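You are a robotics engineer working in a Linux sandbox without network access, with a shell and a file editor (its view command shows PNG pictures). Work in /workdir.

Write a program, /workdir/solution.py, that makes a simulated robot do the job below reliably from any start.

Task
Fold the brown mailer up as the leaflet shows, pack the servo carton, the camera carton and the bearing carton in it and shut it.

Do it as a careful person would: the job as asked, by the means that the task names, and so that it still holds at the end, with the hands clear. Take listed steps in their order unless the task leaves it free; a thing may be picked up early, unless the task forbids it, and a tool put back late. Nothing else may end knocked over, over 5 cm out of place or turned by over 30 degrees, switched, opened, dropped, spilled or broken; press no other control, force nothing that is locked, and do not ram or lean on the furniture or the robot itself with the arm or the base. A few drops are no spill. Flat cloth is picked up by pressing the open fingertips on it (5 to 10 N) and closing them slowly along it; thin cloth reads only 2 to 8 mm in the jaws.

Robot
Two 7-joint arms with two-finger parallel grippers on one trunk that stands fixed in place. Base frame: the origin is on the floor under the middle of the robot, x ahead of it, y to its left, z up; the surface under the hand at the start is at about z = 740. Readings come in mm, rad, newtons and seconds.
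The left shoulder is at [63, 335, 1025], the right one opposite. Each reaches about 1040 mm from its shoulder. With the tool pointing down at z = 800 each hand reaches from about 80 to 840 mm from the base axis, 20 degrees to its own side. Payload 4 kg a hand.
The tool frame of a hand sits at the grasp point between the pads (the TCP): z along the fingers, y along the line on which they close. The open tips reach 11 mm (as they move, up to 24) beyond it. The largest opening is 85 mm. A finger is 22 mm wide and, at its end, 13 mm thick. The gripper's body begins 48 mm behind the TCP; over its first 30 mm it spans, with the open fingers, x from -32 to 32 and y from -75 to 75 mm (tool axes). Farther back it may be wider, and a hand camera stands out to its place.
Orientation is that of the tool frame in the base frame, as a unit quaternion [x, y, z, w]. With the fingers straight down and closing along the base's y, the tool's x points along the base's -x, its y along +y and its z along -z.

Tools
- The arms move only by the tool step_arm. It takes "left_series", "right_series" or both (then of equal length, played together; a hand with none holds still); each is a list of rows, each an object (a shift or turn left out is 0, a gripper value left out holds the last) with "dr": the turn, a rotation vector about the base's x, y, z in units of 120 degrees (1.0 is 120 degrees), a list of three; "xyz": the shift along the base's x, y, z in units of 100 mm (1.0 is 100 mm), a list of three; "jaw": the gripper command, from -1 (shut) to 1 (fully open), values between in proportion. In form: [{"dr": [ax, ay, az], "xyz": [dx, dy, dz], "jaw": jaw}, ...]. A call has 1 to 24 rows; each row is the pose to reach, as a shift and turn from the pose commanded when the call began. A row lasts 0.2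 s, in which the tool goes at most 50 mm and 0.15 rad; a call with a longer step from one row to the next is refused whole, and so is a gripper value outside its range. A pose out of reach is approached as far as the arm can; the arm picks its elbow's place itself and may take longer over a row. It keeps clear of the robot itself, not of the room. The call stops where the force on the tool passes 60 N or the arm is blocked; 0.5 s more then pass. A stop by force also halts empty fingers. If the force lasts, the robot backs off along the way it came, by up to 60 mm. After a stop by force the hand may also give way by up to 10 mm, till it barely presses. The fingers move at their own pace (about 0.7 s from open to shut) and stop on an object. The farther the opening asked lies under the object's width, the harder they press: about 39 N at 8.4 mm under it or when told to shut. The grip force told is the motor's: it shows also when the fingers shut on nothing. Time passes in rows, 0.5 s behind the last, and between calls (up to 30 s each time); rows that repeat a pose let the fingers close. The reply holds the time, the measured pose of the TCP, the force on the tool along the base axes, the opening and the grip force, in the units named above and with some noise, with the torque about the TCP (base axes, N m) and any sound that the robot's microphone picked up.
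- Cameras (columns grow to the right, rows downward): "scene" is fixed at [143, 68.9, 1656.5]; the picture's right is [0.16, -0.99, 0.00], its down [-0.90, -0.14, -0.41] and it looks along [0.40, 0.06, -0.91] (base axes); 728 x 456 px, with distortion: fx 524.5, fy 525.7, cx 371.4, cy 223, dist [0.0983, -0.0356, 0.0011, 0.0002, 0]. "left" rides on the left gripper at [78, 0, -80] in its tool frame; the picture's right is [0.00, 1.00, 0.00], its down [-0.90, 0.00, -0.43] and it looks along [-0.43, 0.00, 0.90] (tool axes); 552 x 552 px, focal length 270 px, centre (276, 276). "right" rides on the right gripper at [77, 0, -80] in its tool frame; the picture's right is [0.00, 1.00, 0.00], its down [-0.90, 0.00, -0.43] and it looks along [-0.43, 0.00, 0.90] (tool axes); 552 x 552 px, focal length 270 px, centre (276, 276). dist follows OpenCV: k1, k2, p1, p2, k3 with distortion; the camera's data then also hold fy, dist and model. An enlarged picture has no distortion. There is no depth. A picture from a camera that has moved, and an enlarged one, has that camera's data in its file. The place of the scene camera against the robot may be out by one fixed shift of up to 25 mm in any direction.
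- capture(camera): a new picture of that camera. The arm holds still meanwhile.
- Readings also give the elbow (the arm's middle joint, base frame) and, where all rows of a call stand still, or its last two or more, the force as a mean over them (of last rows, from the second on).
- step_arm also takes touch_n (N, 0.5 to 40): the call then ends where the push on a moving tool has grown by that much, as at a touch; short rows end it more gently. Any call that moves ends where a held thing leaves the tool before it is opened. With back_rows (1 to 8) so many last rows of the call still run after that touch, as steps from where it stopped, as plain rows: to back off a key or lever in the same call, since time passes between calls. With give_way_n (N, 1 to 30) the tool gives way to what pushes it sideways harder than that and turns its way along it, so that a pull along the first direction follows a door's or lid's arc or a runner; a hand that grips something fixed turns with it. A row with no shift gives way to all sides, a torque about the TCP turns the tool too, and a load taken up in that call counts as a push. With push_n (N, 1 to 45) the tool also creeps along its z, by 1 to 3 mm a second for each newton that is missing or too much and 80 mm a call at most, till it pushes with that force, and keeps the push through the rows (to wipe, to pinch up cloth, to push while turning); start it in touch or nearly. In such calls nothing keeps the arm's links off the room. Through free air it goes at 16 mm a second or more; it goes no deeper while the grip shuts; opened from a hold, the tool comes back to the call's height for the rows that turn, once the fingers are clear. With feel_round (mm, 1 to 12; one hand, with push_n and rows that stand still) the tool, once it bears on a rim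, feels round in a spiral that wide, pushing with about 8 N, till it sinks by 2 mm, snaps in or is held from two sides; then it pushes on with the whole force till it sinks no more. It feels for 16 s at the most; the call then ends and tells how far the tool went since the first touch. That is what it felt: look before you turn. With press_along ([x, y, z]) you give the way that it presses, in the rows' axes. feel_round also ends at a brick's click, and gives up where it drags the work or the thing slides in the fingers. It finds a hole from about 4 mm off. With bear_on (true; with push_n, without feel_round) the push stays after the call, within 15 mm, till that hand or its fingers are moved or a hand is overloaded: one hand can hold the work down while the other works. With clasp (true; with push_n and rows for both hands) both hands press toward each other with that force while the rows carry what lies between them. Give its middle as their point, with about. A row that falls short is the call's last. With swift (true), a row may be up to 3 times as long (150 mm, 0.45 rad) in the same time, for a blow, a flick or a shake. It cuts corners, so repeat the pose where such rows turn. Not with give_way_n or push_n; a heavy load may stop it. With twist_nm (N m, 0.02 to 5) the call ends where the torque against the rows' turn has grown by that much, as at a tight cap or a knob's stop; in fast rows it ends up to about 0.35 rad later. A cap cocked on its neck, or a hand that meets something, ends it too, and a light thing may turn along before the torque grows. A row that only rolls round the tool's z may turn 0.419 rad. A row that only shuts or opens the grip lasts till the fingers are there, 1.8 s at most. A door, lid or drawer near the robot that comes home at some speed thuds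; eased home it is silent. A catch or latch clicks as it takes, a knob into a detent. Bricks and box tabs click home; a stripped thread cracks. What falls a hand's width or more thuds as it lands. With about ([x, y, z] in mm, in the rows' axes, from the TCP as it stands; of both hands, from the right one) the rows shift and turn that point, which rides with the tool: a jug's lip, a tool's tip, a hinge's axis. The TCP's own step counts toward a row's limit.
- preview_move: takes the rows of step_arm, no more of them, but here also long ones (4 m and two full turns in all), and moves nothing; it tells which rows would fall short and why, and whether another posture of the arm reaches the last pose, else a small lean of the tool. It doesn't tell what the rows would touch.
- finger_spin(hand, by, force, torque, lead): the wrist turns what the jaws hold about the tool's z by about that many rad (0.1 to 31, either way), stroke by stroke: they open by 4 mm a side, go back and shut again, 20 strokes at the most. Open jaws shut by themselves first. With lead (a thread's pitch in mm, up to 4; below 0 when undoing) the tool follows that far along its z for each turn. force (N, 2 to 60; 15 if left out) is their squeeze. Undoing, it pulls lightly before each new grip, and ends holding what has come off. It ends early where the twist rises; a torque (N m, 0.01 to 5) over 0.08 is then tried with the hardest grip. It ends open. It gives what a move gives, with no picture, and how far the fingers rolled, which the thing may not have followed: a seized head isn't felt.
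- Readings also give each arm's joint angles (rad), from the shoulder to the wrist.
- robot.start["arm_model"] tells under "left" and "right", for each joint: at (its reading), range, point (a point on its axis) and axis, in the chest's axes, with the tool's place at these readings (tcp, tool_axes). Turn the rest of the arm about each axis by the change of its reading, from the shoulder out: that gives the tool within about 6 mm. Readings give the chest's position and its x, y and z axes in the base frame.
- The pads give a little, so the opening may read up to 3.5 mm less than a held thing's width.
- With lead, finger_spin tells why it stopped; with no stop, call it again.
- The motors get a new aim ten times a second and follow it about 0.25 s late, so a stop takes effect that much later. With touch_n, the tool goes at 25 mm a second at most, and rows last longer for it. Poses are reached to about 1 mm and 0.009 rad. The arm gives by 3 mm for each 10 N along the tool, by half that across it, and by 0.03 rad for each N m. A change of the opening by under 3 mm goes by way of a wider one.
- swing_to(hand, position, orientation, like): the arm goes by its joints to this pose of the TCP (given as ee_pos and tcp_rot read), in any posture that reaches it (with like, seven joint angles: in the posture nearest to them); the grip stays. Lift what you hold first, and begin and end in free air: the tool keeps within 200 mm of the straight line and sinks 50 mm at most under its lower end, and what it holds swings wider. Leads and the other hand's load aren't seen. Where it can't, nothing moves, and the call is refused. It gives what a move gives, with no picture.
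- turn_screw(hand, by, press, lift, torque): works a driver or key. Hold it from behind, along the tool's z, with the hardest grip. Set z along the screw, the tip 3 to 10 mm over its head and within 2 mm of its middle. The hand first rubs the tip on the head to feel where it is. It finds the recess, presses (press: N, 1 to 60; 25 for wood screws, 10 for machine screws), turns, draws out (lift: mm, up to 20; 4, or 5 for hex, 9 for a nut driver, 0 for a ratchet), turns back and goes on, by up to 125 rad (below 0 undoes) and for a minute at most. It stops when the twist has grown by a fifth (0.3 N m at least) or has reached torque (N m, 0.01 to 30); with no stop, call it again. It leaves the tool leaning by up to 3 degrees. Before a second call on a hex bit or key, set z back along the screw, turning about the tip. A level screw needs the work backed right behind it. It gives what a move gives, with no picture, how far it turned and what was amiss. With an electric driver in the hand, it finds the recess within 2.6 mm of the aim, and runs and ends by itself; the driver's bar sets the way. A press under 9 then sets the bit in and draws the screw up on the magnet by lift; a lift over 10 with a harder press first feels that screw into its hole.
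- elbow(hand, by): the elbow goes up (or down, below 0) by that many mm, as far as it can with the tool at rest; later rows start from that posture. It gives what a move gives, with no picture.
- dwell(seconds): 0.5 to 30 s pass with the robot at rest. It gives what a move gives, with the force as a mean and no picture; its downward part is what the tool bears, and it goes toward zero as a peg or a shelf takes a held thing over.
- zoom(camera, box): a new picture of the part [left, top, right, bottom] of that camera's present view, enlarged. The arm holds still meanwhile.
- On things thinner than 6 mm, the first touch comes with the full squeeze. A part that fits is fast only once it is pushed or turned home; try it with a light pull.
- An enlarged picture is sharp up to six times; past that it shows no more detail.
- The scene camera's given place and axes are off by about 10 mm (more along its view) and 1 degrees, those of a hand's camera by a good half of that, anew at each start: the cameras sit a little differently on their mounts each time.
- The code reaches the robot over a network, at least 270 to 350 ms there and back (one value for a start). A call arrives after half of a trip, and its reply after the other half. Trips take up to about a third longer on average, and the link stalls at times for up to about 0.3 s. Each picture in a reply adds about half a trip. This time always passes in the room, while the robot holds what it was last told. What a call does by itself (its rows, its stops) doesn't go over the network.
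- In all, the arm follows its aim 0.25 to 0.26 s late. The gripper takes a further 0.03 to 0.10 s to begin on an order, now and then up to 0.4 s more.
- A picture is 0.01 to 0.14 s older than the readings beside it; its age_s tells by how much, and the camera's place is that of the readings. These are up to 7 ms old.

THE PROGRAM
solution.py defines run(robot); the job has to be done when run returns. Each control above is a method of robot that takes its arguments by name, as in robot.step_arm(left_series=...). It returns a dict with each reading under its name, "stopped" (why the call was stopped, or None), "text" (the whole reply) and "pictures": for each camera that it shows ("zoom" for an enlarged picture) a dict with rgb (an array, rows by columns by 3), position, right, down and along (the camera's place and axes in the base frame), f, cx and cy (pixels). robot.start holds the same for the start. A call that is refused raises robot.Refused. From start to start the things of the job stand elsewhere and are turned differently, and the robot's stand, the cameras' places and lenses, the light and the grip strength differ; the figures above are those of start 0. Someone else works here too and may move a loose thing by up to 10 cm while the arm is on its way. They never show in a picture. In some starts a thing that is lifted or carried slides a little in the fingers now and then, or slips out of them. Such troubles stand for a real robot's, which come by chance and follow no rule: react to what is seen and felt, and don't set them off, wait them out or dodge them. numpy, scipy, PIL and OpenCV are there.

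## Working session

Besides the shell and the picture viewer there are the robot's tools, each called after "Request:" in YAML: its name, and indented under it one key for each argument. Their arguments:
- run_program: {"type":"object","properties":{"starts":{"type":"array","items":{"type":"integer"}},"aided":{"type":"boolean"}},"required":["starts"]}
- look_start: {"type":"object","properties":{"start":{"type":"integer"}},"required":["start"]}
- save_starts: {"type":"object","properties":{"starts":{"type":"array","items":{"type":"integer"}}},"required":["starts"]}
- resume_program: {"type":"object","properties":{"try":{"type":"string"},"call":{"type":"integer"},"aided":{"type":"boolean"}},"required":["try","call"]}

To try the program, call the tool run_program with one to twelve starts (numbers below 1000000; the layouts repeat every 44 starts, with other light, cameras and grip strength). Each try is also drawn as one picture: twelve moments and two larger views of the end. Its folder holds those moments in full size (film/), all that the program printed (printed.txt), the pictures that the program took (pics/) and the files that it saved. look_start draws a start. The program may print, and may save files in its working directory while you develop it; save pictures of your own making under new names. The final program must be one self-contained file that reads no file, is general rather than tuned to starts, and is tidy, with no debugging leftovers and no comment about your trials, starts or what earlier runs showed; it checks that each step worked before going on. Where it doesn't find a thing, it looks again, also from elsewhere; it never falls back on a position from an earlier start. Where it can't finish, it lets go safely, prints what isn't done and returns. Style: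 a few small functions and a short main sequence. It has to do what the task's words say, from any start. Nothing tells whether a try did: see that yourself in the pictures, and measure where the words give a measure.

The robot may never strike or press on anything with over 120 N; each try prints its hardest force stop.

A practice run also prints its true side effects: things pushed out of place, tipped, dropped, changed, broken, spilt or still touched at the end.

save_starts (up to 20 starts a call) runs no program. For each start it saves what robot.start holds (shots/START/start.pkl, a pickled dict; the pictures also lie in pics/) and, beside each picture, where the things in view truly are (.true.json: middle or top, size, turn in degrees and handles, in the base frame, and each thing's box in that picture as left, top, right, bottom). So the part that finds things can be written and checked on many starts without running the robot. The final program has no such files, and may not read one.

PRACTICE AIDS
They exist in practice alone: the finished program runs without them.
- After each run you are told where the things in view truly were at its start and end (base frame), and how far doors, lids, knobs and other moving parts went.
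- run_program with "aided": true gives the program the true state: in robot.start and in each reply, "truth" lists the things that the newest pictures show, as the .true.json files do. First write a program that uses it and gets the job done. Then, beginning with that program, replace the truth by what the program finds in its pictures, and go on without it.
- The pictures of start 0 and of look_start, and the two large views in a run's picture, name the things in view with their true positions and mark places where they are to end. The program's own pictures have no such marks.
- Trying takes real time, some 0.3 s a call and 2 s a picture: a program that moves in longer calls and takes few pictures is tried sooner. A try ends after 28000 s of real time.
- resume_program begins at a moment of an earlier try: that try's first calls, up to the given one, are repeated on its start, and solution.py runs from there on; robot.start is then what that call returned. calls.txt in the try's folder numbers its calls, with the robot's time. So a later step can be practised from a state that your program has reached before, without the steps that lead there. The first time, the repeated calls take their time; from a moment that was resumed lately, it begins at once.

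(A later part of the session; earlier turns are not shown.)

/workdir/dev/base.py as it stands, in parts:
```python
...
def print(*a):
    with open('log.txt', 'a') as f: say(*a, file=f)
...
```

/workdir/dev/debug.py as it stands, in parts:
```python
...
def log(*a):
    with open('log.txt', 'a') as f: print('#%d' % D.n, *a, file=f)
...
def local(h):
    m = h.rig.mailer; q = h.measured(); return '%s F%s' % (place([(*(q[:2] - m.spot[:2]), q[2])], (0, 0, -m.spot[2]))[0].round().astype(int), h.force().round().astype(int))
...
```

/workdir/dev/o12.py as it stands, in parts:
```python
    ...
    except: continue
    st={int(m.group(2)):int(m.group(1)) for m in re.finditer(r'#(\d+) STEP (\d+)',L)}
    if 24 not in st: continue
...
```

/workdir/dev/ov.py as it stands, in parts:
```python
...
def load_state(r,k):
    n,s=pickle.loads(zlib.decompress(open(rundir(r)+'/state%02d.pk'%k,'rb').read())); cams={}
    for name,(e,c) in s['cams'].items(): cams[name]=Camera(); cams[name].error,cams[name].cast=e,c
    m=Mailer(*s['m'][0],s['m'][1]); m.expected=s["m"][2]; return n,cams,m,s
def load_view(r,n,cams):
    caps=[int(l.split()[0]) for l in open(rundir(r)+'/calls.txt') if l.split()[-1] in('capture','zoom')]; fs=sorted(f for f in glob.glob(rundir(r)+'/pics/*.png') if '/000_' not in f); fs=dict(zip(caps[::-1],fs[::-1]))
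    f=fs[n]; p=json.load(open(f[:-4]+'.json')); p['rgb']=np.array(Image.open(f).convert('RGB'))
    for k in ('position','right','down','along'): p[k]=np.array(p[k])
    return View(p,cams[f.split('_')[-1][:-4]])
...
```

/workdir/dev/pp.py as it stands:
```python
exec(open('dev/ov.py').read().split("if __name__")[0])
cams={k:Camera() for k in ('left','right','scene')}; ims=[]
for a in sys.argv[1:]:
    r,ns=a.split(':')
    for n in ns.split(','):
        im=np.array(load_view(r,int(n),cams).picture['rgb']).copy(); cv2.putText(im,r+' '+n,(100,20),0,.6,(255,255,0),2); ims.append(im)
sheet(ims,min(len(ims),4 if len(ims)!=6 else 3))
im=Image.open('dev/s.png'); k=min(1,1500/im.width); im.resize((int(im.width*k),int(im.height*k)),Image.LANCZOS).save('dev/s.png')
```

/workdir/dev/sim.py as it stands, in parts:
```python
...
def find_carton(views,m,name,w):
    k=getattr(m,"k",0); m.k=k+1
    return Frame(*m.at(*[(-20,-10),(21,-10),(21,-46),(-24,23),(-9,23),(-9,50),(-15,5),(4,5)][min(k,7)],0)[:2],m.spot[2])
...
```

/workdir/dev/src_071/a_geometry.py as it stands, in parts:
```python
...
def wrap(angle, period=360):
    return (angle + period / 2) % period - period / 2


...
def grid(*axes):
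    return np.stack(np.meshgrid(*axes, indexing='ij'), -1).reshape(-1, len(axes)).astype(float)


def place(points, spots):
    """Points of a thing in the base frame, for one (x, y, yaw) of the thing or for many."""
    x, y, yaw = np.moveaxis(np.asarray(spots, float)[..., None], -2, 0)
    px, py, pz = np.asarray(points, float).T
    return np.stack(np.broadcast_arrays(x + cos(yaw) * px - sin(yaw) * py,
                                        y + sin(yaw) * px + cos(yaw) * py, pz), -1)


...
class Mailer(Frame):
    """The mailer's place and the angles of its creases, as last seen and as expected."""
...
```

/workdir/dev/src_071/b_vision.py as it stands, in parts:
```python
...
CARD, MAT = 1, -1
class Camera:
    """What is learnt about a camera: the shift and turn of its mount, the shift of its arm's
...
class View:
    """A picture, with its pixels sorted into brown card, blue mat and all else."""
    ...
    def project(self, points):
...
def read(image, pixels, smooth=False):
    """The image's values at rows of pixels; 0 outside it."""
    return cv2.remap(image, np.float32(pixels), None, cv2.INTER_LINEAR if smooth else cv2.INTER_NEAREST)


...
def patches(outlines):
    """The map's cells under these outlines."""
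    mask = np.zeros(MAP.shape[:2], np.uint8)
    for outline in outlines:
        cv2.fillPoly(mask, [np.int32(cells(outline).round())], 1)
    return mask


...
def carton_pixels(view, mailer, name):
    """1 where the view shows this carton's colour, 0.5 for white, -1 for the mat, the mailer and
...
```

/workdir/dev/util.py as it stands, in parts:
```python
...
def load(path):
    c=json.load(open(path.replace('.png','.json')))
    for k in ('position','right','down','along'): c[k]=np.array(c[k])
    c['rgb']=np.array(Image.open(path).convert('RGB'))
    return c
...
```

```bash
cd /workdir; for n in 11 2 4 3 1; do echo == $n; dev/L 072_start$n 16 | grep -v 'HEARD' | sed -E 's/carton (servo|camera|bearing) \[[^]]*\] err/\1 err/' | awk '/STEP 21/{exit} {print}' | cut -c1-150; done
```

```text
== 11
#347 STEP 16 put_in right servo 19 -10 2.5
#352 servo err [1.5 -1. 0. ] [12.4, -341. , 10. ]), 0)
#354 servo err [1.5 -0.5 0. ] [12.4, -341. , 10. ]), 0)
#374 servo err [1.5 -1. -0.8] [16.6, -8.6, 13. ]), 0)
#374 STEP 17 slide_aside right servo -1 0 -14
#384 servo err [4. -9.5 0. ] [17.9, -45.7, 13. ]), 0)
#384 STEP 18 put_in right camera -7 21 2.5
#387 camera err [2. -1. 0.5] [-175.1, -304.2, 8. ]), 0)
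#389 camera err [1. -0.5 5. ] [-175.1, -304.2, 8. ]), 0)
#402 STOP stopped in row 4 (right hand): the force on the tool changed by as much as was asked; the commanded [-17 218 138] F[-1 0 -1] [-7 23 26] F[0 
#403 LOWER 18.9 over [-7 22 27] F[0 0 0]
#409 camera err [1.5 0.5 0. ] [-8.8, 21.3, 10. ]), 0)
#409 STEP 19 slide_aside right camera 1 -13 -8
#413 STOP stopped in row 7 (right hand): the force on the tool changed by as much as was asked; the commanded [-17 218 138] F[0 0 1] [-22 -19 21] F[-1
#414 LOWER 14.4 over [-22 -19 23] F[0 0 0]
#419 camera err [1.5 1.5 -1.5] [-8.8, 21.3, 10. ]), 0)
#423 STOP stopped in row 6 (right hand): the force on the tool changed by as much as was asked; the commanded [-17 218 138] F[0 1 0] [-21 -20 22] F[0 
#424 LOWER 14.8 over [-22 -20 24] F[-1 0 0]
#429 camera err [1.5 1. 0. ] [-8.8, 21.3, 10. ]), 0)
#433 STOP stopped in row 6 (right hand): the force on the tool changed by as much as was asked; the commanded [-17 218 138] F[0 0 0] [-19 -20 22] F[-2
#434 LOWER 15.1 over [-19 -20 24] F[0 0 0]
#439 camera err [1.5 1. 0. ] [-8.8, 21.3, 10. ]), 0)
#439 STEP 20 put_in right bearing 4 -2 19.5
#443 bearing err [1. -1. -1.] [-76.2, -320.1, 8. ]), 0)
#445 bearing err [1. -1. -0.2] [-76.2, -320.1, 8. ]), 0)
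#466 bearing err [5. -6. 19.5] [5., -6., 25.]), 25)
#466 STRAIGHTEN bearing [8.1 -11.1 21.1]
#471 STOP stopped in row 7 (right hand): the force on the tool changed by as much as was asked; the commanded [-26 215 138] F[0 -1 1] [7 -10 25] F[0 0
#472 LOWER 21.1 over [8 -11 27] F[-1 0 2]
#480 bearing err [6. -10.5 15.5] [3.8, -12.9, 19. ]), 34)
#480 STRAIGHTEN bearing [7.6 -22.3 21. ]
#484 STOP stopped in row 8 (right hand): the force on the tool changed by as much as was asked; the commanded [-26 215 138] F[0 0 0] [8 -24 25] F[-1 1
#485 LOWER 20.7 over [8 -24 27] F[0 1 0]
#494 bearing err [4.5 -11.5 -1.2] [5.8, -17.4, 10. ]), 0)
== 2
#376 STEP 16 put_in right servo 19 -10 2.5
#382 servo err [0. -0.5 0. ] [108.7, -306.3, 10. ]), 0)
#384 servo err [-0.5 -0.5 0. ] [108.7, -306.3, 10. ]), 0)
#404 servo err [-0.5 0. 1.5] [16.9, -11.8, 13. ]), 0)
#404 STEP 17 slide_aside right servo -1 0 -14
#414 servo err [-0.5 -0.5 0. ] [14.5, -47.1, 13. ]), 0)
#414 STEP 18 put_in right camera -7 21 2.5
#417 camera err [-1.5 -1.5 0.5] [-153.7, -251.5, 8. ]), 0)
#419 camera err [-2. -2. 0.5] [-153.7, -251.5, 8. ]), 0)
#439 camera err [-0.5 0. 0.8] [-6. , 16.4, 10. ]), 0)
#439 STEP 19 slide_aside right camera 1 -13 -8
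#444 STOP stopped in row 6 (right hand): the force on the tool changed by as much as was asked; the commanded [-20 217 142] F[-1 1 0] [-18 -19 22] F[-
#445 LOWER 14.6 over [-18 -19 24] F[0 0 0]
#450 camera err [-0.5 0. 0.8] [-6. , 16.4, 10. ]), 0)
#454 STOP stopped in row 7 (right hand): the force on the tool changed by as much as was asked; the commanded [-21 218 142] F[1 0 0] [-19 -20 22] F[-1
#455 LOWER 15.1 over [-19 -20 24] F[0 0 0]
#460 camera err [0. 0. 0.] [-6. , 16.4, 10. ]), 0)
#464 STOP stopped in row 7 (right hand): the force on the tool changed by as much as was asked; the commanded [-21 218 142] F[0 0 0] [-19 -22 22] F[1 
#465 LOWER 14.6 over [-19 -23 24] F[-1 -1 0]
#470 camera err [-0.5 0. 0.8] [-6. , 16.4, 10. ]), 0)
#470 STEP 20 put_in right bearing 4 -2 19.5
#473 bearing err [0. -1.5 0.2] [-6.4, -305.4, 8. ]), 0)
#475 bearing err [-1. -1.5 -0.5] [-6.4, -305.4, 8. ]), 0)
#495 bearing err [1. -0.5 0.2] [4.7, -1.9, 26. ]), 0)
== 4
#380 STEP 16 put_in right servo 19 -10 2.5
#386 servo err [-1. -0.5 0.2] [-150.2, -217.3, 10. ]), 0)
#388 servo err [-1. -0.5 -0.5] [-150.2, -217.3, 10. ]), 0)
#408 servo err [0. 0. -1.2] [18.3, -10.7, 13. ]), 0)
#408 STEP 17 slide_aside right servo -1 0 -14
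#418 servo err [-1. -0.5 -0.5] [19.5, -46.6, 13. ]), 0)
#418 STEP 18 put_in right camera -7 21 2.5
#421 camera err [3. 0.5 1. ] [130.6, -287.2, 8. ]), 0)
#423 camera err [-2. 0. 0.2] [130.6, -287.2, 8. ]), 0)
#430 FAILED the camera carton is not in the fingers [-21 219 139] F[0 2 -2] [-96 -148 46] F[-1 4 1] 
#442 camera err [0. 0.5 0.2] [-95.3, -149.6, 8. ]), 0)
#444 camera err [-1. 0. 0.2] [-95.3, -149.6, 8. ]), 0)
#464 camera err [-0.5 1. -0.5] [-6.4, 15.4, 10. ]), 0)
#464 STEP 19 slide_aside right camera 1 -13 -8
#469 STOP stopped in row 7 (right hand): the force on the tool changed by as much as was asked; the commanded [-20 216 140] F[0 0 0] [-20 -22 20] F[0 
#470 LOWER 13.5 over [-20 -22 23] F[0 0 0]
#475 camera err [-0.5 1. 0.2] [-6.4, 15.4, 10. ]), 0)
#479 STOP stopped in row 7 (right hand): the force on the tool changed by as much as was asked; the commanded [-20 216 140] F[0 -1 0] [-21 -22 20] F[0
#480 LOWER 13.5 over [-21 -22 23] F[0 0 -1]
#485 camera err [-0.5 1.5 0.2] [-6.4, 15.4, 10. ]), 0)
#489 STOP stopped in row 7 (right hand): the force on the tool changed by as much as was asked; the commanded [-20 216 140] F[-1 0 1] [-19 -22 21] F[0
#490 LOWER 13.7 over [-19 -22 23] F[0 0 0]
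#495 camera err [0. 1.5 -0.5] [-6.4, 15.4, 10. ]), 0)
#495 STEP 20 put_in right bearing 4 -2 19.5
#498 bearing err [0. 0. -0.5] [159.4, -184.5, 8. ]), 0)
#500 bearing err [-0.5 0. 0.2] [159.4, -184.5, 8. ]), 0)
#520 bearing err [0. 9.5 18.5] [4.6, -2.8, 26. ]), 0)
#520 STRAIGHTEN bearing [6.1 6.3 18.8]
#524 STOP stopped in row 8 (right hand): the force on the tool changed by as much as was asked; the commanded [-22 212 140] F[0 0 0] [6 6 23] F[-1 0 1
#525 LOWER 20.0 over [6 6 26] F[0 0 0]
#533 bearing err [-0.5 6. 15.5] [2.1, -5.4, 25. ]), 26)
#533 STRAIGHTEN bearing [2.6 0.6 15.8]
#537 STOP stopped in row 8 (right hand): the force on the tool changed by as much as was asked; the commanded [-21 212 140] F[0 0 0] [3 1 23] F[-1 -1 
#538 LOWER 19.6 over [3 1 26] F[0 0 1]
#547 bearing err [-0.5 6. 15.5] [3.1, -5.6, 20. ]), 40)
== 3
#352 STEP 16 put_in right servo 19 -10 2.5
#358 servo err [1. 1. -0.2] [-66.2, -340.1, 10. ]), 0)
#362 servo err [1.5 1. -0.2] [-66.2, -340.1, 10. ]), 0)
#382 servo err [1.5 3. -0.5] [16. , -10.2, 13. ]), 0)
#382 STEP 17 slide_aside right servo -1 0 -14
#392 servo err [1. 1.5 0.2] [16.8, -44.4, 13. ]), 0)
#392 STEP 18 put_in right camera -7 21 2.5
#395 camera err [0.5 1. 0. ] [23. , -300.5, 8. ]), 0)
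#397 camera err [1. 0. -0.2] [11.3, -239.9, 8. ]), 0)
#400 camera err [0.5 1. -0.2] [11.3, -239.9, 8. ]), 0)
#402 camera err [0.5 0.5 -1. ] [11.3, -239.9, 8. ]), 0)
#415 STOP stopped in row 4 (right hand): the force on the tool changed by as much as was asked; the commanded [-23 216 142] F[-1 0 -1] [-7 23 25] F[0 
#416 LOWER 18.1 over [-7 21 26] F[0 0 0]
#423 camera err [0.5 2.5 0.2] [-7.8, 22.6, 10. ]), 0)
#423 STEP 19 slide_aside right camera 1 -13 -8
#428 STOP stopped in row 6 (right hand): the force on the tool changed by as much as was asked; the commanded [-22 217 142] F[-2 0 0] [-20 -16 20] F[0
#429 LOWER 13.0 over [-19 -17 22] F[0 0 0]
#434 camera err [0.5 2. 1. ] [-7.8, 22.6, 10. ]), 0)
#443 camera err [1. 3. 0.5] [-5.4, 44.6, 10. ]), 0)
#443 STEP 20 put_in right bearing 4 -2 19.5
#446 bearing err [1.5 1. -0.2] [109.6, -349.9, 8. ]), 0)
#448 bearing err [1. 1. -0.2] [109.6, -349.9, 8. ]), 0)
#469 bearing err [1. 2. 0.5] [2.7, -1.7, 10. ]), 0)
== 1
#333 STEP 16 put_in right servo 19 -10 2.5
#338 servo err [-1. -2. 0.5] [92.8, -298.2, 10. ]), 0)
#340 servo err [-1. -2. 0.5] [92.8, -298.2, 10. ]), 0)
#360 servo err [0. -0.5 1. ] [18.1, -11.7, 13. ]), 0)
#360 STEP 17 slide_aside right servo -1 0 -14
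#370 servo err [0. -2. -1.] [19.7, -45.6, 13. ]), 0)
#370 STEP 18 put_in right camera -7 21 2.5
#374 camera err [1. -1.5 1.5] [-163.3, -295.3, 8. ]), 0)
#376 camera err [0. -1. 0.8] [-163.3, -295.3, 8. ]), 0)
#397 camera err [0. 1. 0.8] [-8.1, 17.7, 10. ]), 0)
#397 STEP 19 slide_aside right camera 1 -13 -8
#402 STOP stopped in row 7 (right hand): the force on the tool changed by as much as was asked; the commanded [-21 214 143] F[0 0 0] [-20 -23 21] F[1 
#403 LOWER 14.5 over [-20 -24 23] F[0 0 1]
#408 camera err [0. 1. 0.8] [-8.1, 17.7, 10. ]), 0)
#417 FAILED the mailer has been moved [-59 203 143] F[0 1 0] [48 -18 250] F[-1 -1 -1] 
#445 camera err [-0.5 2. 0. ] [-7.1, 43.4, 10. ]), 0)
#445 STEP 20 put_in right bearing 4 -2 19.5
#449 bearing err [-0.5 -1.5 0.2] [95.3, -388.3, 8. ]), 0)
#451 bearing err [-0.5 -2. 0.2] [95.3, -388.3, 8. ]), 0)
#472 bearing err [3.5 -12. -1. ] [6.6, -2.4, 10. ]), 0)
#472 STRAIGHTEN bearing [8.2 -13.5 0.4]
#477 STOP stopped in row 8 (right hand): the force on the tool changed by as much as was asked; the commanded [-20 220 140] F[0 0 0] [7 -12 24] F[0 0 
#478 LOWER 21.0 over [7 -13 27] F[1 0 0]
#486 bearing err [3.5 -12. 0.5] [6.6, -2.4, 10. ]), 0)
#486 STRAIGHTEN bearing [7.9 -13.5 1.9]
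#490 STOP stopped in row 7 (right hand): the force on the tool changed by as much as was asked; the commanded [-21 220 140] F[0 0 0] [6 -14 25] F[0 0 
#491 LOWER 20.6 over [7 -15 27] F[0 0 0]
#499 bearing err [4. -12. 1.2] [6.6, -2.4, 10. ]), 0)
```

```bash
cd /workdir; dev/L 072_start11 21 | cut -c1-220; grep 'STEP 24' runs/072_start11/log.txt
```

```text
#494 STEP 21 fold_wing left
#519 confirm left wing 90 | Fr 84/85 Ba 85/84 Li 0/-3 Tu 3/0 LW 92/90 RFE 91/90 RBE 91/90 RW 1/6 RO 90/90 RR 88/85 RI 91/95
#519 STEP 22 fold_tuck right
#553 confirm tuck 56 | Fr 84/85 Ba 85/84 Tu 57/56 LFE 91/90 LBE 91/90 LW 92/92 LO 90/91 LR 84/85 LI 95/95
#553 STEP 23 fold_wing right
#573 confirm right wing 90 | Fr 84/85 Ba 86/85 Tu 57/57 LFE 91/90 LBE 91/90 LW 92/90 LO 90/90 LR 84/85 LI 95/95 RW 90/90
#573 STEP 24 shut right
#595 confirm lid 73 | Fr 84/86 Ba 91/90 Li 73/73 Tu 99/88 LFE 89/90 LW 92/90 LO 90/89 LR 84/85 LI 95/95 RBE 90/88 RW 90/90 RO 90/88 RR 87/85
#595 FAILED the lid crease stands at 73 degrees [6 94 83] F[0 0 0] [124 -102 149] F[-1 0 1] 
#632 confirm lid 74 | Fr 84/86 Ba 91/90 Li 73/74 Tu 99/88 LFE 89/90 LW 92/90 LO 90/89 LR 84/85 LI 95/95 RW 90/91 RO 90/86 RR 86/85 RI 93/95
#632 FAILED the lid crease stands at 74 degrees [8 92 85] F[1 0 -1] [125 -108 152] F[-1 1 0] 
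#669 confirm lid 72 | Fr 84/86 Ba 91/88 Li 72/72 Tu 99/88 LFE 89/90 LW 92/90 LO 90/89 LR 84/85 LI 95/95 RW 89/91 RO 90/87 RR 85/85 RI 94/95
#669 FAILED the lid crease stands at 72 degrees [4 95 87] F[0 0 0] [123 -104 151] F[0 -1 0] 
#708 confirm lid 76 | Fr 83/86 Ba 91/87 Li 71/76 Tu 99/88 LFE 89/90 LW 92/90 LO 90/89 LR 84/85 LI 95/95 RW 89/90 RO 90/87 RR 85/85 RI 95/95
#708 FAILED the lid crease stands at 76 degrees [3 95 85] F[0 0 -1] [124 -105 148] F[-1 0 0] 
#746 confirm lid 50 | Fr 83/85 Ba 86/85 Li 49/50 Tu 66/88 LFE 89/90 LW 92/90 LO 90/89 LR 84/85 LI 95/95 RBE 89/88 RW 89/91 RO 90/87 RR 84/85 RI 95/95
#746 FAILED the lid crease stands at 50 degrees [6 95 86] F[0 1 0] [119 -105 149] F[0 0 0] 
#753 END
#573 STEP 24 shut right t=1212 23:22:29
```

```bash
cd /workdir; python3 dev/pp.py 072_11:384,409,494 072_1:408,417,472; python3 - <<'EOF'
import json,glob
f=sorted(glob.glob('shots/*/pics/*scene.true.json')+glob.glob('shots/*/*scene.true.json'))[0]
d=json.load(open(f))
d=d if isinstance(d,list) else d.get('things',d)
for t in d:
    if any(k in t['name'] for k in ('inside','carton')) or t['name']=='brown mailer': print(t)
EOF
dev/J 072_start1 408 418
```

```text
{'name': 'brown mailer', 'centre': [421.0, 215.0, 741.0], 'size': [174.0, 102.0, 2.0], 'yaw': -74.0, 'tilt': 0, 'foot_top_z': [740.0, 742.0], 'box': [269, 251, 370, 318]}
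{'name': 'servo carton', 'centre': [624.0, -18.0, 750.0], 'size': [56.0, 42.0, 21.0], 'yaw': 59.0, 'tilt': 0, 'foot_top_z': [740.0, 761.0], 'box': [439, 182, 477, 219]}
{'name': 'brown mailer inside', 'top': [425.0, 216.0, 742.0], 'size': [132.0, 76.0], 'yaw': -74.0}
{'name': 'camera carton', 'centre': [632.0, -144.0, 748.0], 'size': [46.0, 46.0, 16.0], 'yaw': -15.0, 'tilt': 0, 'foot_top_z': [740.0, 756.0], 'box': [508, 191, 539, 223]}
{'name': 'bearing carton', 'centre': [488.0, -90.0, 748.0], 'size': [50.0, 36.0, 16.0], 'yaw': -54.0, 'tilt': 0, 'foot_top_z': [740.0, 756.0], 'box': [473, 257, 509, 288]}
#409 | [-21 214 143] F[0 0 0] | [-15 -22 241] F[-1 0 0] 
#410 | [-21 214 143] F[1 0 0] | [-15 -22 99] F[0 0 0] 
#411 | [-21 214 143] F[1 0 -1] | [-20 -24 40] F[0 1 1] 
#412 | [-21 214 143] F[0 -1 0] | [-21 -23 8] F[1 -1 0] 
#413 | [-21 214 143] F[0 0 0] | [-7 9 11] F[0 0 0] 
#414 | [-21 214 143] F[0 0 1] | [-15 0 101] F[1 0 0] 
#415 | [-21 214 143] F[0 1 0] | [-15 -1 248] F[0 0 -1] 
#416 | [-21 214 143] F[0 1 0] | [59 -18 250] F[-1 -1 -1] 
#418 | [-59 203 143] F[0 0 0] | [48 -18 250] F[0 0 0] Traceback (most recent call last):
  File "/workdir/dev/pp.py", line 6, in <module>
    im=np.array(load_view(r,int(n),cams).picture['rgb']).copy(); cv2.putText(im,r+' '+n,(100,20),0,.6,(255,255,0),2); ims.append(im)
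                ~~~~~~~~~^^^^^^^^^^^^^^^
  File "<string>", line 12, in load_view
KeyError: 494
```

View /workdir/dev/s.png

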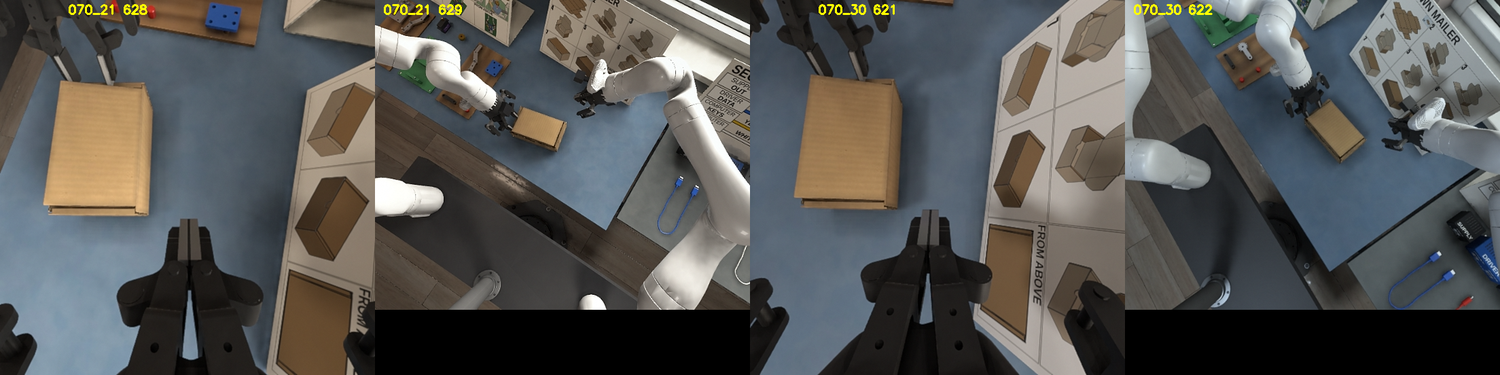

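```bash
cd /workdir; grep -n capture runs/072_start11/calls.txt | sed -n 1,200p | awk -F: '$1>370 && $1<500' | cut -c1-60 | tr '\n' ';'; cat dev/pp.py; python3 dev/pp.py 072_11:384,409,466 072_1:408,417,472
```

```text
374:374 816.7 s capture;384:384 836.2 s capture;387:387 841.6 s capture;389:389 843.7 s capture;399:399 857.1 s capture;409:409 872.2 s capture;419:419 889.4 s capture;429:429 906.5 s capture;439:439 923.8 s capture;443:443 930.6 s capture;445:445 932.7 s capture;455:455 946.8 s capture;465:465 964.6 s capture;480:480 989.0 s capture;493:493 1009.4 s capture;499:499 1030.7 s capture;exec(open('dev/ov.py').read().split("if __name__")[0])
cams={k:Camera() for k in ('left','right','scene')}; ims=[]
for a in sys.argv[1:]:
    r,ns=a.split(':')
    for n in ns.split(','):
        im=np.array(load_view(r,int(n),cams).picture['rgb']).copy(); cv2.putText(im,r+' '+n,(100,20),0,.6,(255,255,0),2); ims.append(im)
sheet(ims,min(len(ims),4 if len(ims)!=6 else 3))
im=Image.open('dev/s.png'); k=min(1,1500/im.width); im.resize((int(im.width*k),int(im.height*k)),Image.LANCZOS).save('dev/s.png')Traceback (most recent call last):
  File "/workdir/dev/pp.py", line 6, in <module>
    im=np.array(load_view(r,int(n),cams).picture['rgb']).copy(); cv2.putText(im,r+' '+n,(100,20),0,.6,(255,255,0),2); ims.append(im)
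                ~~~~~~~~~^^^^^^^^^^^^^^^
  File "<string>", line 12, in load_view
KeyError: 466
```

View /workdir/dev/s.png

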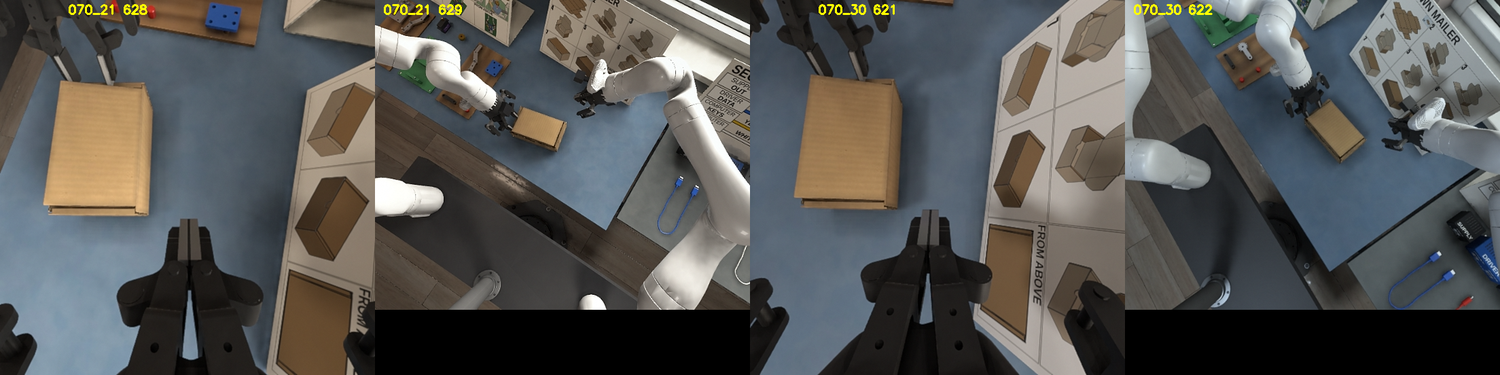

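```bash
cd /workdir; grep capture runs/072_start1/calls.txt | awk '$1>395 && $1<500' | tr '\n' ';'; python3 dev/pp.py 072_11:384,465,493 072_1:408,417,471 || python3 dev/pp.py 072_11:384,465,493 072_1:408,417,472; cat dev/ov.py
```

```text
396 861.0 s capture;408 882.4 s capture;417 898.9 s capture;428 915.6 s capture;435 928.8 s capture;445 946.7 s capture;449 954.0 s capture;451 956.0 s capture;462 973.6 s capture;472 989.2 s capture;486 1011.6 s capture;499 1032.0 s capture;import sys,time,pickle,glob,os,json,zlib
exec(''.join(open(f).read() for f in sorted(glob.glob('dev/src/[abcd]_*.py'))))
from PIL import Image
np.set_printoptions(precision=1,suppress=True,linewidth=200)
def rundir(r): return sorted(glob.glob("runs/"+r.replace("_","_start")+("" if "_" in r else "*")))[0]
def load_state(r,k):
    n,s=pickle.loads(zlib.decompress(open(rundir(r)+'/state%02d.pk'%k,'rb').read())); cams={}
    for name,(e,c) in s['cams'].items(): cams[name]=Camera(); cams[name].error,cams[name].cast=e,c
    m=Mailer(*s['m'][0],s['m'][1]); m.expected=s["m"][2]; return n,cams,m,s
def load_view(r,n,cams):
    caps=[int(l.split()[0]) for l in open(rundir(r)+'/calls.txt') if l.split()[-1] in('capture','zoom')]; fs=sorted(f for f in glob.glob(rundir(r)+'/pics/*.png') if '/000_' not in f); fs=dict(zip(caps[::-1],fs[::-1]))
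    f=fs[n]; p=json.load(open(f[:-4]+'.json')); p['rgb']=np.array(Image.open(f).convert('RGB'))
    for k in ('position','right','down','along'): p[k]=np.array(p[k])
    return View(p,cams[f.split('_')[-1][:-4]])
def draw(v,m,reach=4,dim=True):
    im=np.array(v.picture['rgb']).copy(); k=v.kind
    if dim: im[k==0]=im[k==0]//2+np.uint8([0,30,0])
    f,way,seen,noise,n=match_edges(v,m,reach); px=v.project(place(m.rim(),m.spot))
    for p in px:
        if abs(p).max()<2000: cv2.circle(im,(int(round(p[0])),int(round(p[1]))),0,(255,255,255),-1)
    for p in px[f]: cv2.circle(im,(int(round(p[0])),int(round(p[1]))),1,(255,0,0),-1)
    return im
def sheet(ims,cols=3):
    ims=[np.pad(i,((0,552-i.shape[0]),(0,0),(0,0)))[:,(i.shape[1]-552)//2:][:,:552] for i in ims]; ims+=[ims[0]*0]*(-len(ims)%cols)
    Image.fromarray(np.vstack([np.hstack(ims[k:k+cols]) for k in range(0,len(ims),cols)])).save('dev/s.png')
if __name__=='__main__':
    r=sys.argv[1]; ims=[]
    for a in sys.argv[2:]:
        n,k=map(int,a.split(':')); _,cams,m,s=load_state(r,k); v=load_view(r,n,cams); ims.append(draw(v,m))
    sheet(ims)Traceback (most recent call last):
  File "/workdir/dev/pp.py", line 6, in <module>
    im=np.array(load_view(r,int(n),cams).picture['rgb']).copy(); cv2.putText(im,r+' '+n,(100,20),0,.6,(255,255,0),2); ims.append(im)
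                ~~~~~~~~~^^^^^^^^^^^^^^^
  File "<string>", line 12, in load_view
KeyError: 471
```

View /workdir/dev/s.png

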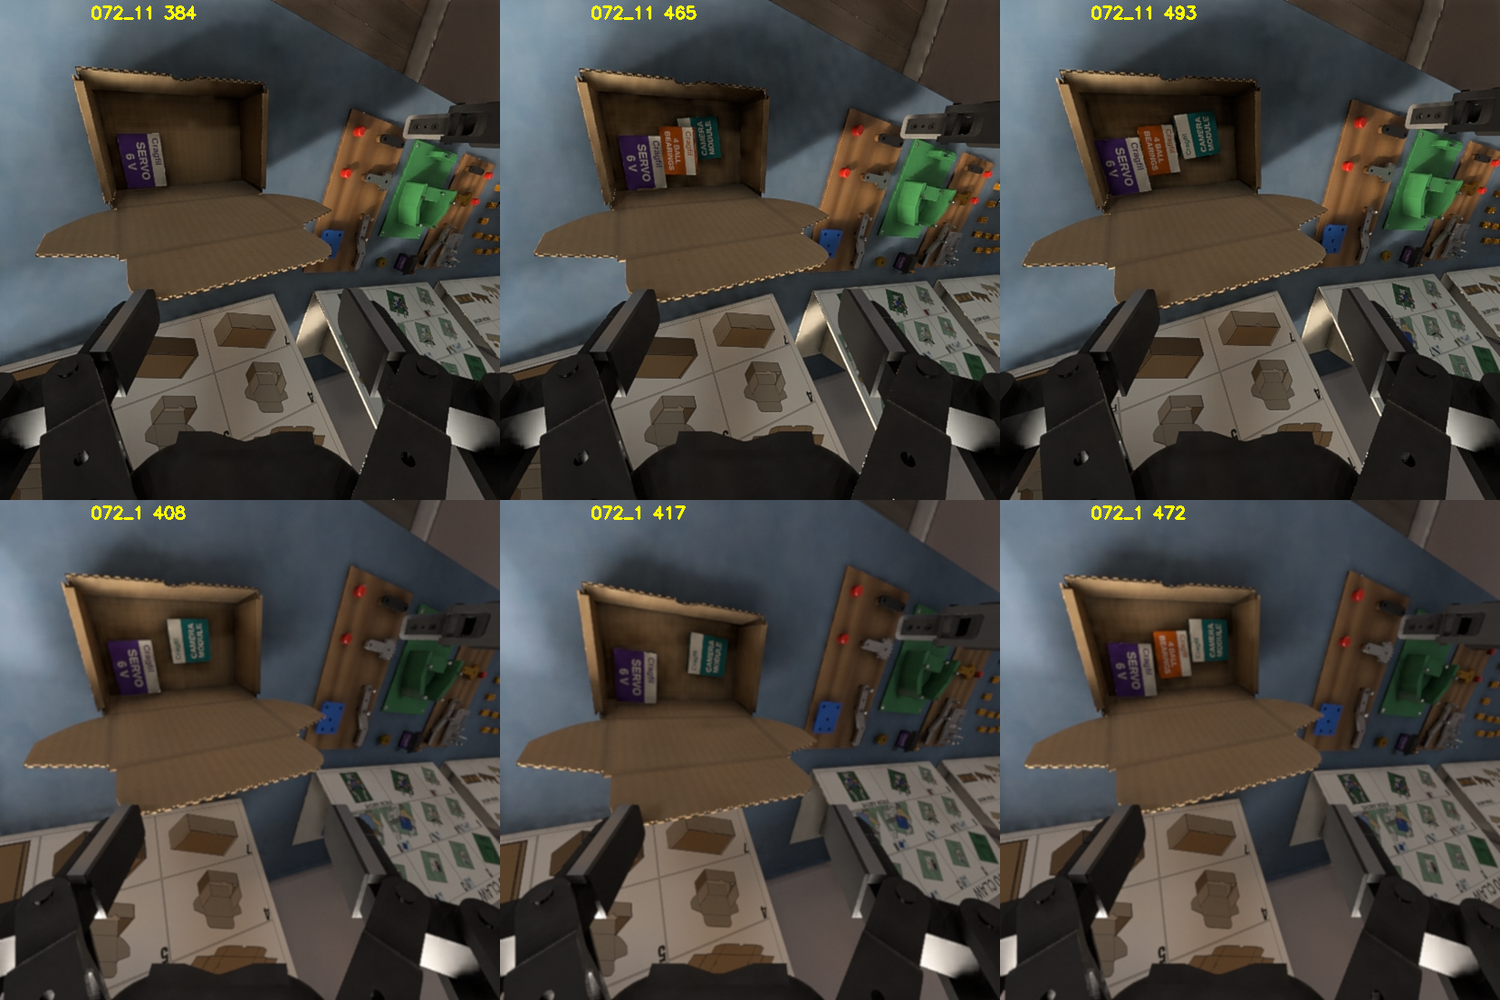

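```bash
cd /workdir; cat > dev/v9.py <<'EOF'
# in-box carton finder: errors against truth, over logged runs
exec(open('dev/ov.py').read().split("if __name__")[0])
import re
def cases():
    out=[]
    for d in sorted(glob.glob('runs/07[012]_*')+glob.glob('runs/069_*')):
        r=os.path.basename(d).replace('start',''); caps=[int(l.split()[0]) for l in open(d+'/calls.txt') if l.split()[-1]=='capture']
        spot=None; k=0
        for l in open(d+'/log.txt'):
            m=re.match(r'#(\d+) STEP (\d+)',l)
            if m: k=int(m.group(2))
            m=re.match(r'#\d+ +fit .*? \[([^]]*)\]',l)
            if m: spot=np.array(m.group(1).split(),float)
            m=re.match(r"#(\d+) +carton (\w+) \[([^]]*)\] err \[([^]]*)\] \('in', array\(\[([^]]*)\]\), (\d+)",l)
            if m and 16<=k<=20:
                loc=np.array(m.group(5).replace(',',' ').split(),float)
                if abs(loc[0])<50 and abs(loc[1])<80:
                    n=max(c for c in caps if c<=int(m.group(1)))
                    true=np.array(m.group(3).split(),float)-np.array(m.group(4).split(),float)
                    _,cams,ml,s=load_state(r,k); ml.spot=spot; v=load_view(r,n,cams)
                    out.append((r,n,m.group(2),true,loc,int(m.group(6)),v.picture,v.camera.error,v.camera.cast,spot,ml.angles))
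    return out
if not os.path.exists('/tmp/inbox.pk'): pickle.dump(cases(),open('/tmp/inbox.pk','wb'))
C=pickle.load(open('/tmp/inbox.pk','rb')); E={}
for r,n,name,true,loc,tilt,pic,err,cast,spot,angles in C:
    cam=Camera(); cam.error,cam.cast=err,cast; v=View(pic,cam); ml=Mailer(*spot,angles)
    floor=patches([place([(-40,-70,0),(40,-70,0),(40,70,0),(-40,70,0)],spot)])
    c=find_carton([v],ml,name,floor)
    if c is None: print(r,n,name,'none'); continue
    e=np.r_[ml.local(c.spot)-ml.local(true),wrap(c.spot[2]-true[2],90 if name=='camera' else 180)]
    if tilt<5 and loc[2]<15: E.setdefault(name,[]).append(e)
    if (abs(e)>(4,4,6)).any(): print(r,n,name,e,'at',loc,tilt)
for k,e in E.items(): e=np.array(e); print(k,len(e),'mean',e.mean(0),'sd',e.std(0))
EOF
time python3 dev/v9.py
```

```text
069_11 387 camera [2.6 0.6 7. ] at [-22.2 -38.   10. ] 180
069_11 547 bearing [ 0.3 -3.6 10.5] at [-12.   15.8  10. ] 0
069_13 593 bearing [ 2.  18.  -3.5] at [-15.2  49.7  10. ] 0
069_2 404 camera [ 10.9   0.8 -16. ] at [-16.2 -23.1  10. ] 0
069_3 383 camera [16.   3.2 33. ] at [-19.3 -37.8  10. ] 180
069_5 411 camera [ 9.4 11.  41. ] at [-14.5 -52.6  10. ] 0
069_5 456 bearing [-2.7 -5.2 16.8] at [-11.6  54.1  10. ] 0
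069_7 420 camera [ 13.6   1.1 -38.5] at [-15.3   0.2  10. ] 0
069_9 426 camera [ 7.9  3.3 -3.2] at [-15.1   1.4  10. ] 0
069_9 477 bearing [14.1 -0.8 39. ] at [-19.  -12.3  20. ] 36
070_19 561 servo [-10.1   5.2 -82.2] at [-34.9   4.3  30. ] 90
070_19 575 servo [ 6.8  5.7 24.8] at [-6.4  3.4 30. ] 90
070_27 486 bearing [-5.6 23.  83.5] at [-17.1  48.2  10. ] 0
071_19 449 bearing [ 0.4  4.5 12. ] at [-8.3 47.8 10. ] 0
071_31 425 bearing [-2.3 10.7 18. ] at [-5.9 49.3 10. ] 0
072_1 472 bearing [  1.  -12.5  -1. ] at [ 6.6 -2.4 10. ] 0
072_1 486 bearing [  1.  -12.5   0.5] at [ 6.6 -2.4 10. ] 0
072_1 499 bearing [  1.5 -12.6   1.2] at [ 6.6 -2.4 10. ] 0
072_10 497 bearing [-0.5  4.6  1.2] at [ 3.7 -2.5 26. ] 0
072_11 384 servo [  1.9 -10.1   0. ] at [ 17.9 -45.7  13. ] 0
072_11 465 bearing [ 3.8 -6.8 19.5] at [ 5. -6. 25.] 25
072_11 480 bearing [  4.  -11.4  15.5] at [  3.8 -12.9  19. ] 34
072_11 493 bearing [  2.1 -12.2  -1.2] at [  5.8 -17.4  10. ] 0
072_14 496 bearing [  2.4  -7.2 -22.8] at [ 2.8 -2.3 10. ] 0
072_14 509 bearing [  2.9  -7.8 -25.8] at [ 2.8 -2.3 10. ] 0
072_14 522 bearing [  2.4  -7.7 -25.8] at [ 2.8 -2.3 10. ] 0
072_33 463 bearing [  0.6  -6.2 -21.5] at [ 0.6 -3.1 10. ] 0
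072_33 477 bearing [  0.1  -6.1 -20. ] at [ 0.6 -3.1 10. ] 0
072_33 490 bearing [  0.1  -6.1 -19.2] at [ 0.6 -3.1 10. ] 0
072_4 520 bearing [ 1.6  9.4 18.5] at [ 4.6 -2.8 26. ] 0
072_4 533 bearing [ 0.5  6.  15.5] at [ 2.1 -5.4 25. ] 26
072_4 547 bearing [ 0.5  6.  15.5] at [ 3.1 -5.6 20. ] 40
072_8 495 bearing [  1.7  -6.3 -17. ] at [ 2.8 -1.4 10. ] 0
072_8 509 bearing [  2.3  -8.9 -21.5] at [ 1.8 -1.3 10. ] 0
072_8 522 bearing [  1.9  -8.3 -21.5] at [ 1.8 -1.3 10. ] 0
camera 97 mean [ 0.9  0.5 -0.1] sd [2.4 1.5 6. ]
bearing 67 mean [ 0.3 -0.3 -1. ] sd [ 1.4  5.8 13.5]
servo 52 mean [ 0.1 -0.   0.1] sd [1.1 1.7 0.7]
real	0m43.377s
user	0m42.191s
sys	0m0.973s
```

```bash
cd /workdir; cat > dev/v10.py <<'EOF'
exec(open('dev/ov.py').read().split("if __name__")[0])
C=pickle.load(open('/tmp/inbox.pk','rb')); ims=[]
for r,n,name,true,loc,tilt,pic,err,cast,spot,angles in C:
    if f'{r}:{n}' not in sys.argv: continue
    cam=Camera(); cam.error,cam.cast=err,cast; v=View(pic,cam); ml=Mailer(*spot,angles)
    p=v.project(place([(0,0,10)],spot))[0].astype(int); box=np.s_[p[1]-55:p[1]+55,p[0]-85:p[0]+85]
    s=carton_pixels(v,ml,name); col=np.zeros(s.shape+(3,),np.uint8)
    for lo,hi,c in ((-2,-.9,(0,0,0)),(-.9,-.05,(70,70,70)),(-.05,0,(0,0,160)),(0,.7,(255,255,255)),(.7,2,(0,255,0))): col[(s>lo)&(s<=hi)]=c
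    t=np.uint8(np.clip(v.tint*150+60,0,255)); 
    row=np.hstack([np.uint8(np.clip(np.array(pic['rgb'])[box]*1.5,0,255)),np.dstack([t]*3)[box],col[box]])
    ims.append(cv2.resize(row,None,fx=2.4,fy=2.4,interpolation=cv2.INTER_NEAREST))
    floor = place(grid(range(-40, 41, 5), range(-70, 71, 5), [0]), ml.spot); px=v.project(floor[None])
    print(r,n,name,'floor tint',np.median(read(v.tint,px)),'rgb',np.median(read(v.rgb,px)[0],0),'mat red',np.median(v.rgb[...,0][v.kind==MAT]))
Image.fromarray(np.vstack(ims)).save('dev/s.png')
EOF
python3 dev/v10.py 072_11:384 072_14:496 071_31:425 072_1:472
```

```text
071_31 425 bearing floor tint 0.6615121 rgb [93.9 68.  45.3] mat red 97.24181
072_1 472 bearing floor tint 0.5870804 rgb [66.8 53.  44.8] mat red 67.370255
072_11 384 servo floor tint 0.6507961 rgb [55.7 41.9 30. ] mat red 84.20378
072_14 496 bearing floor tint 0.5067565 rgb [102.1  81.8  61.7] mat red 92.00922
```

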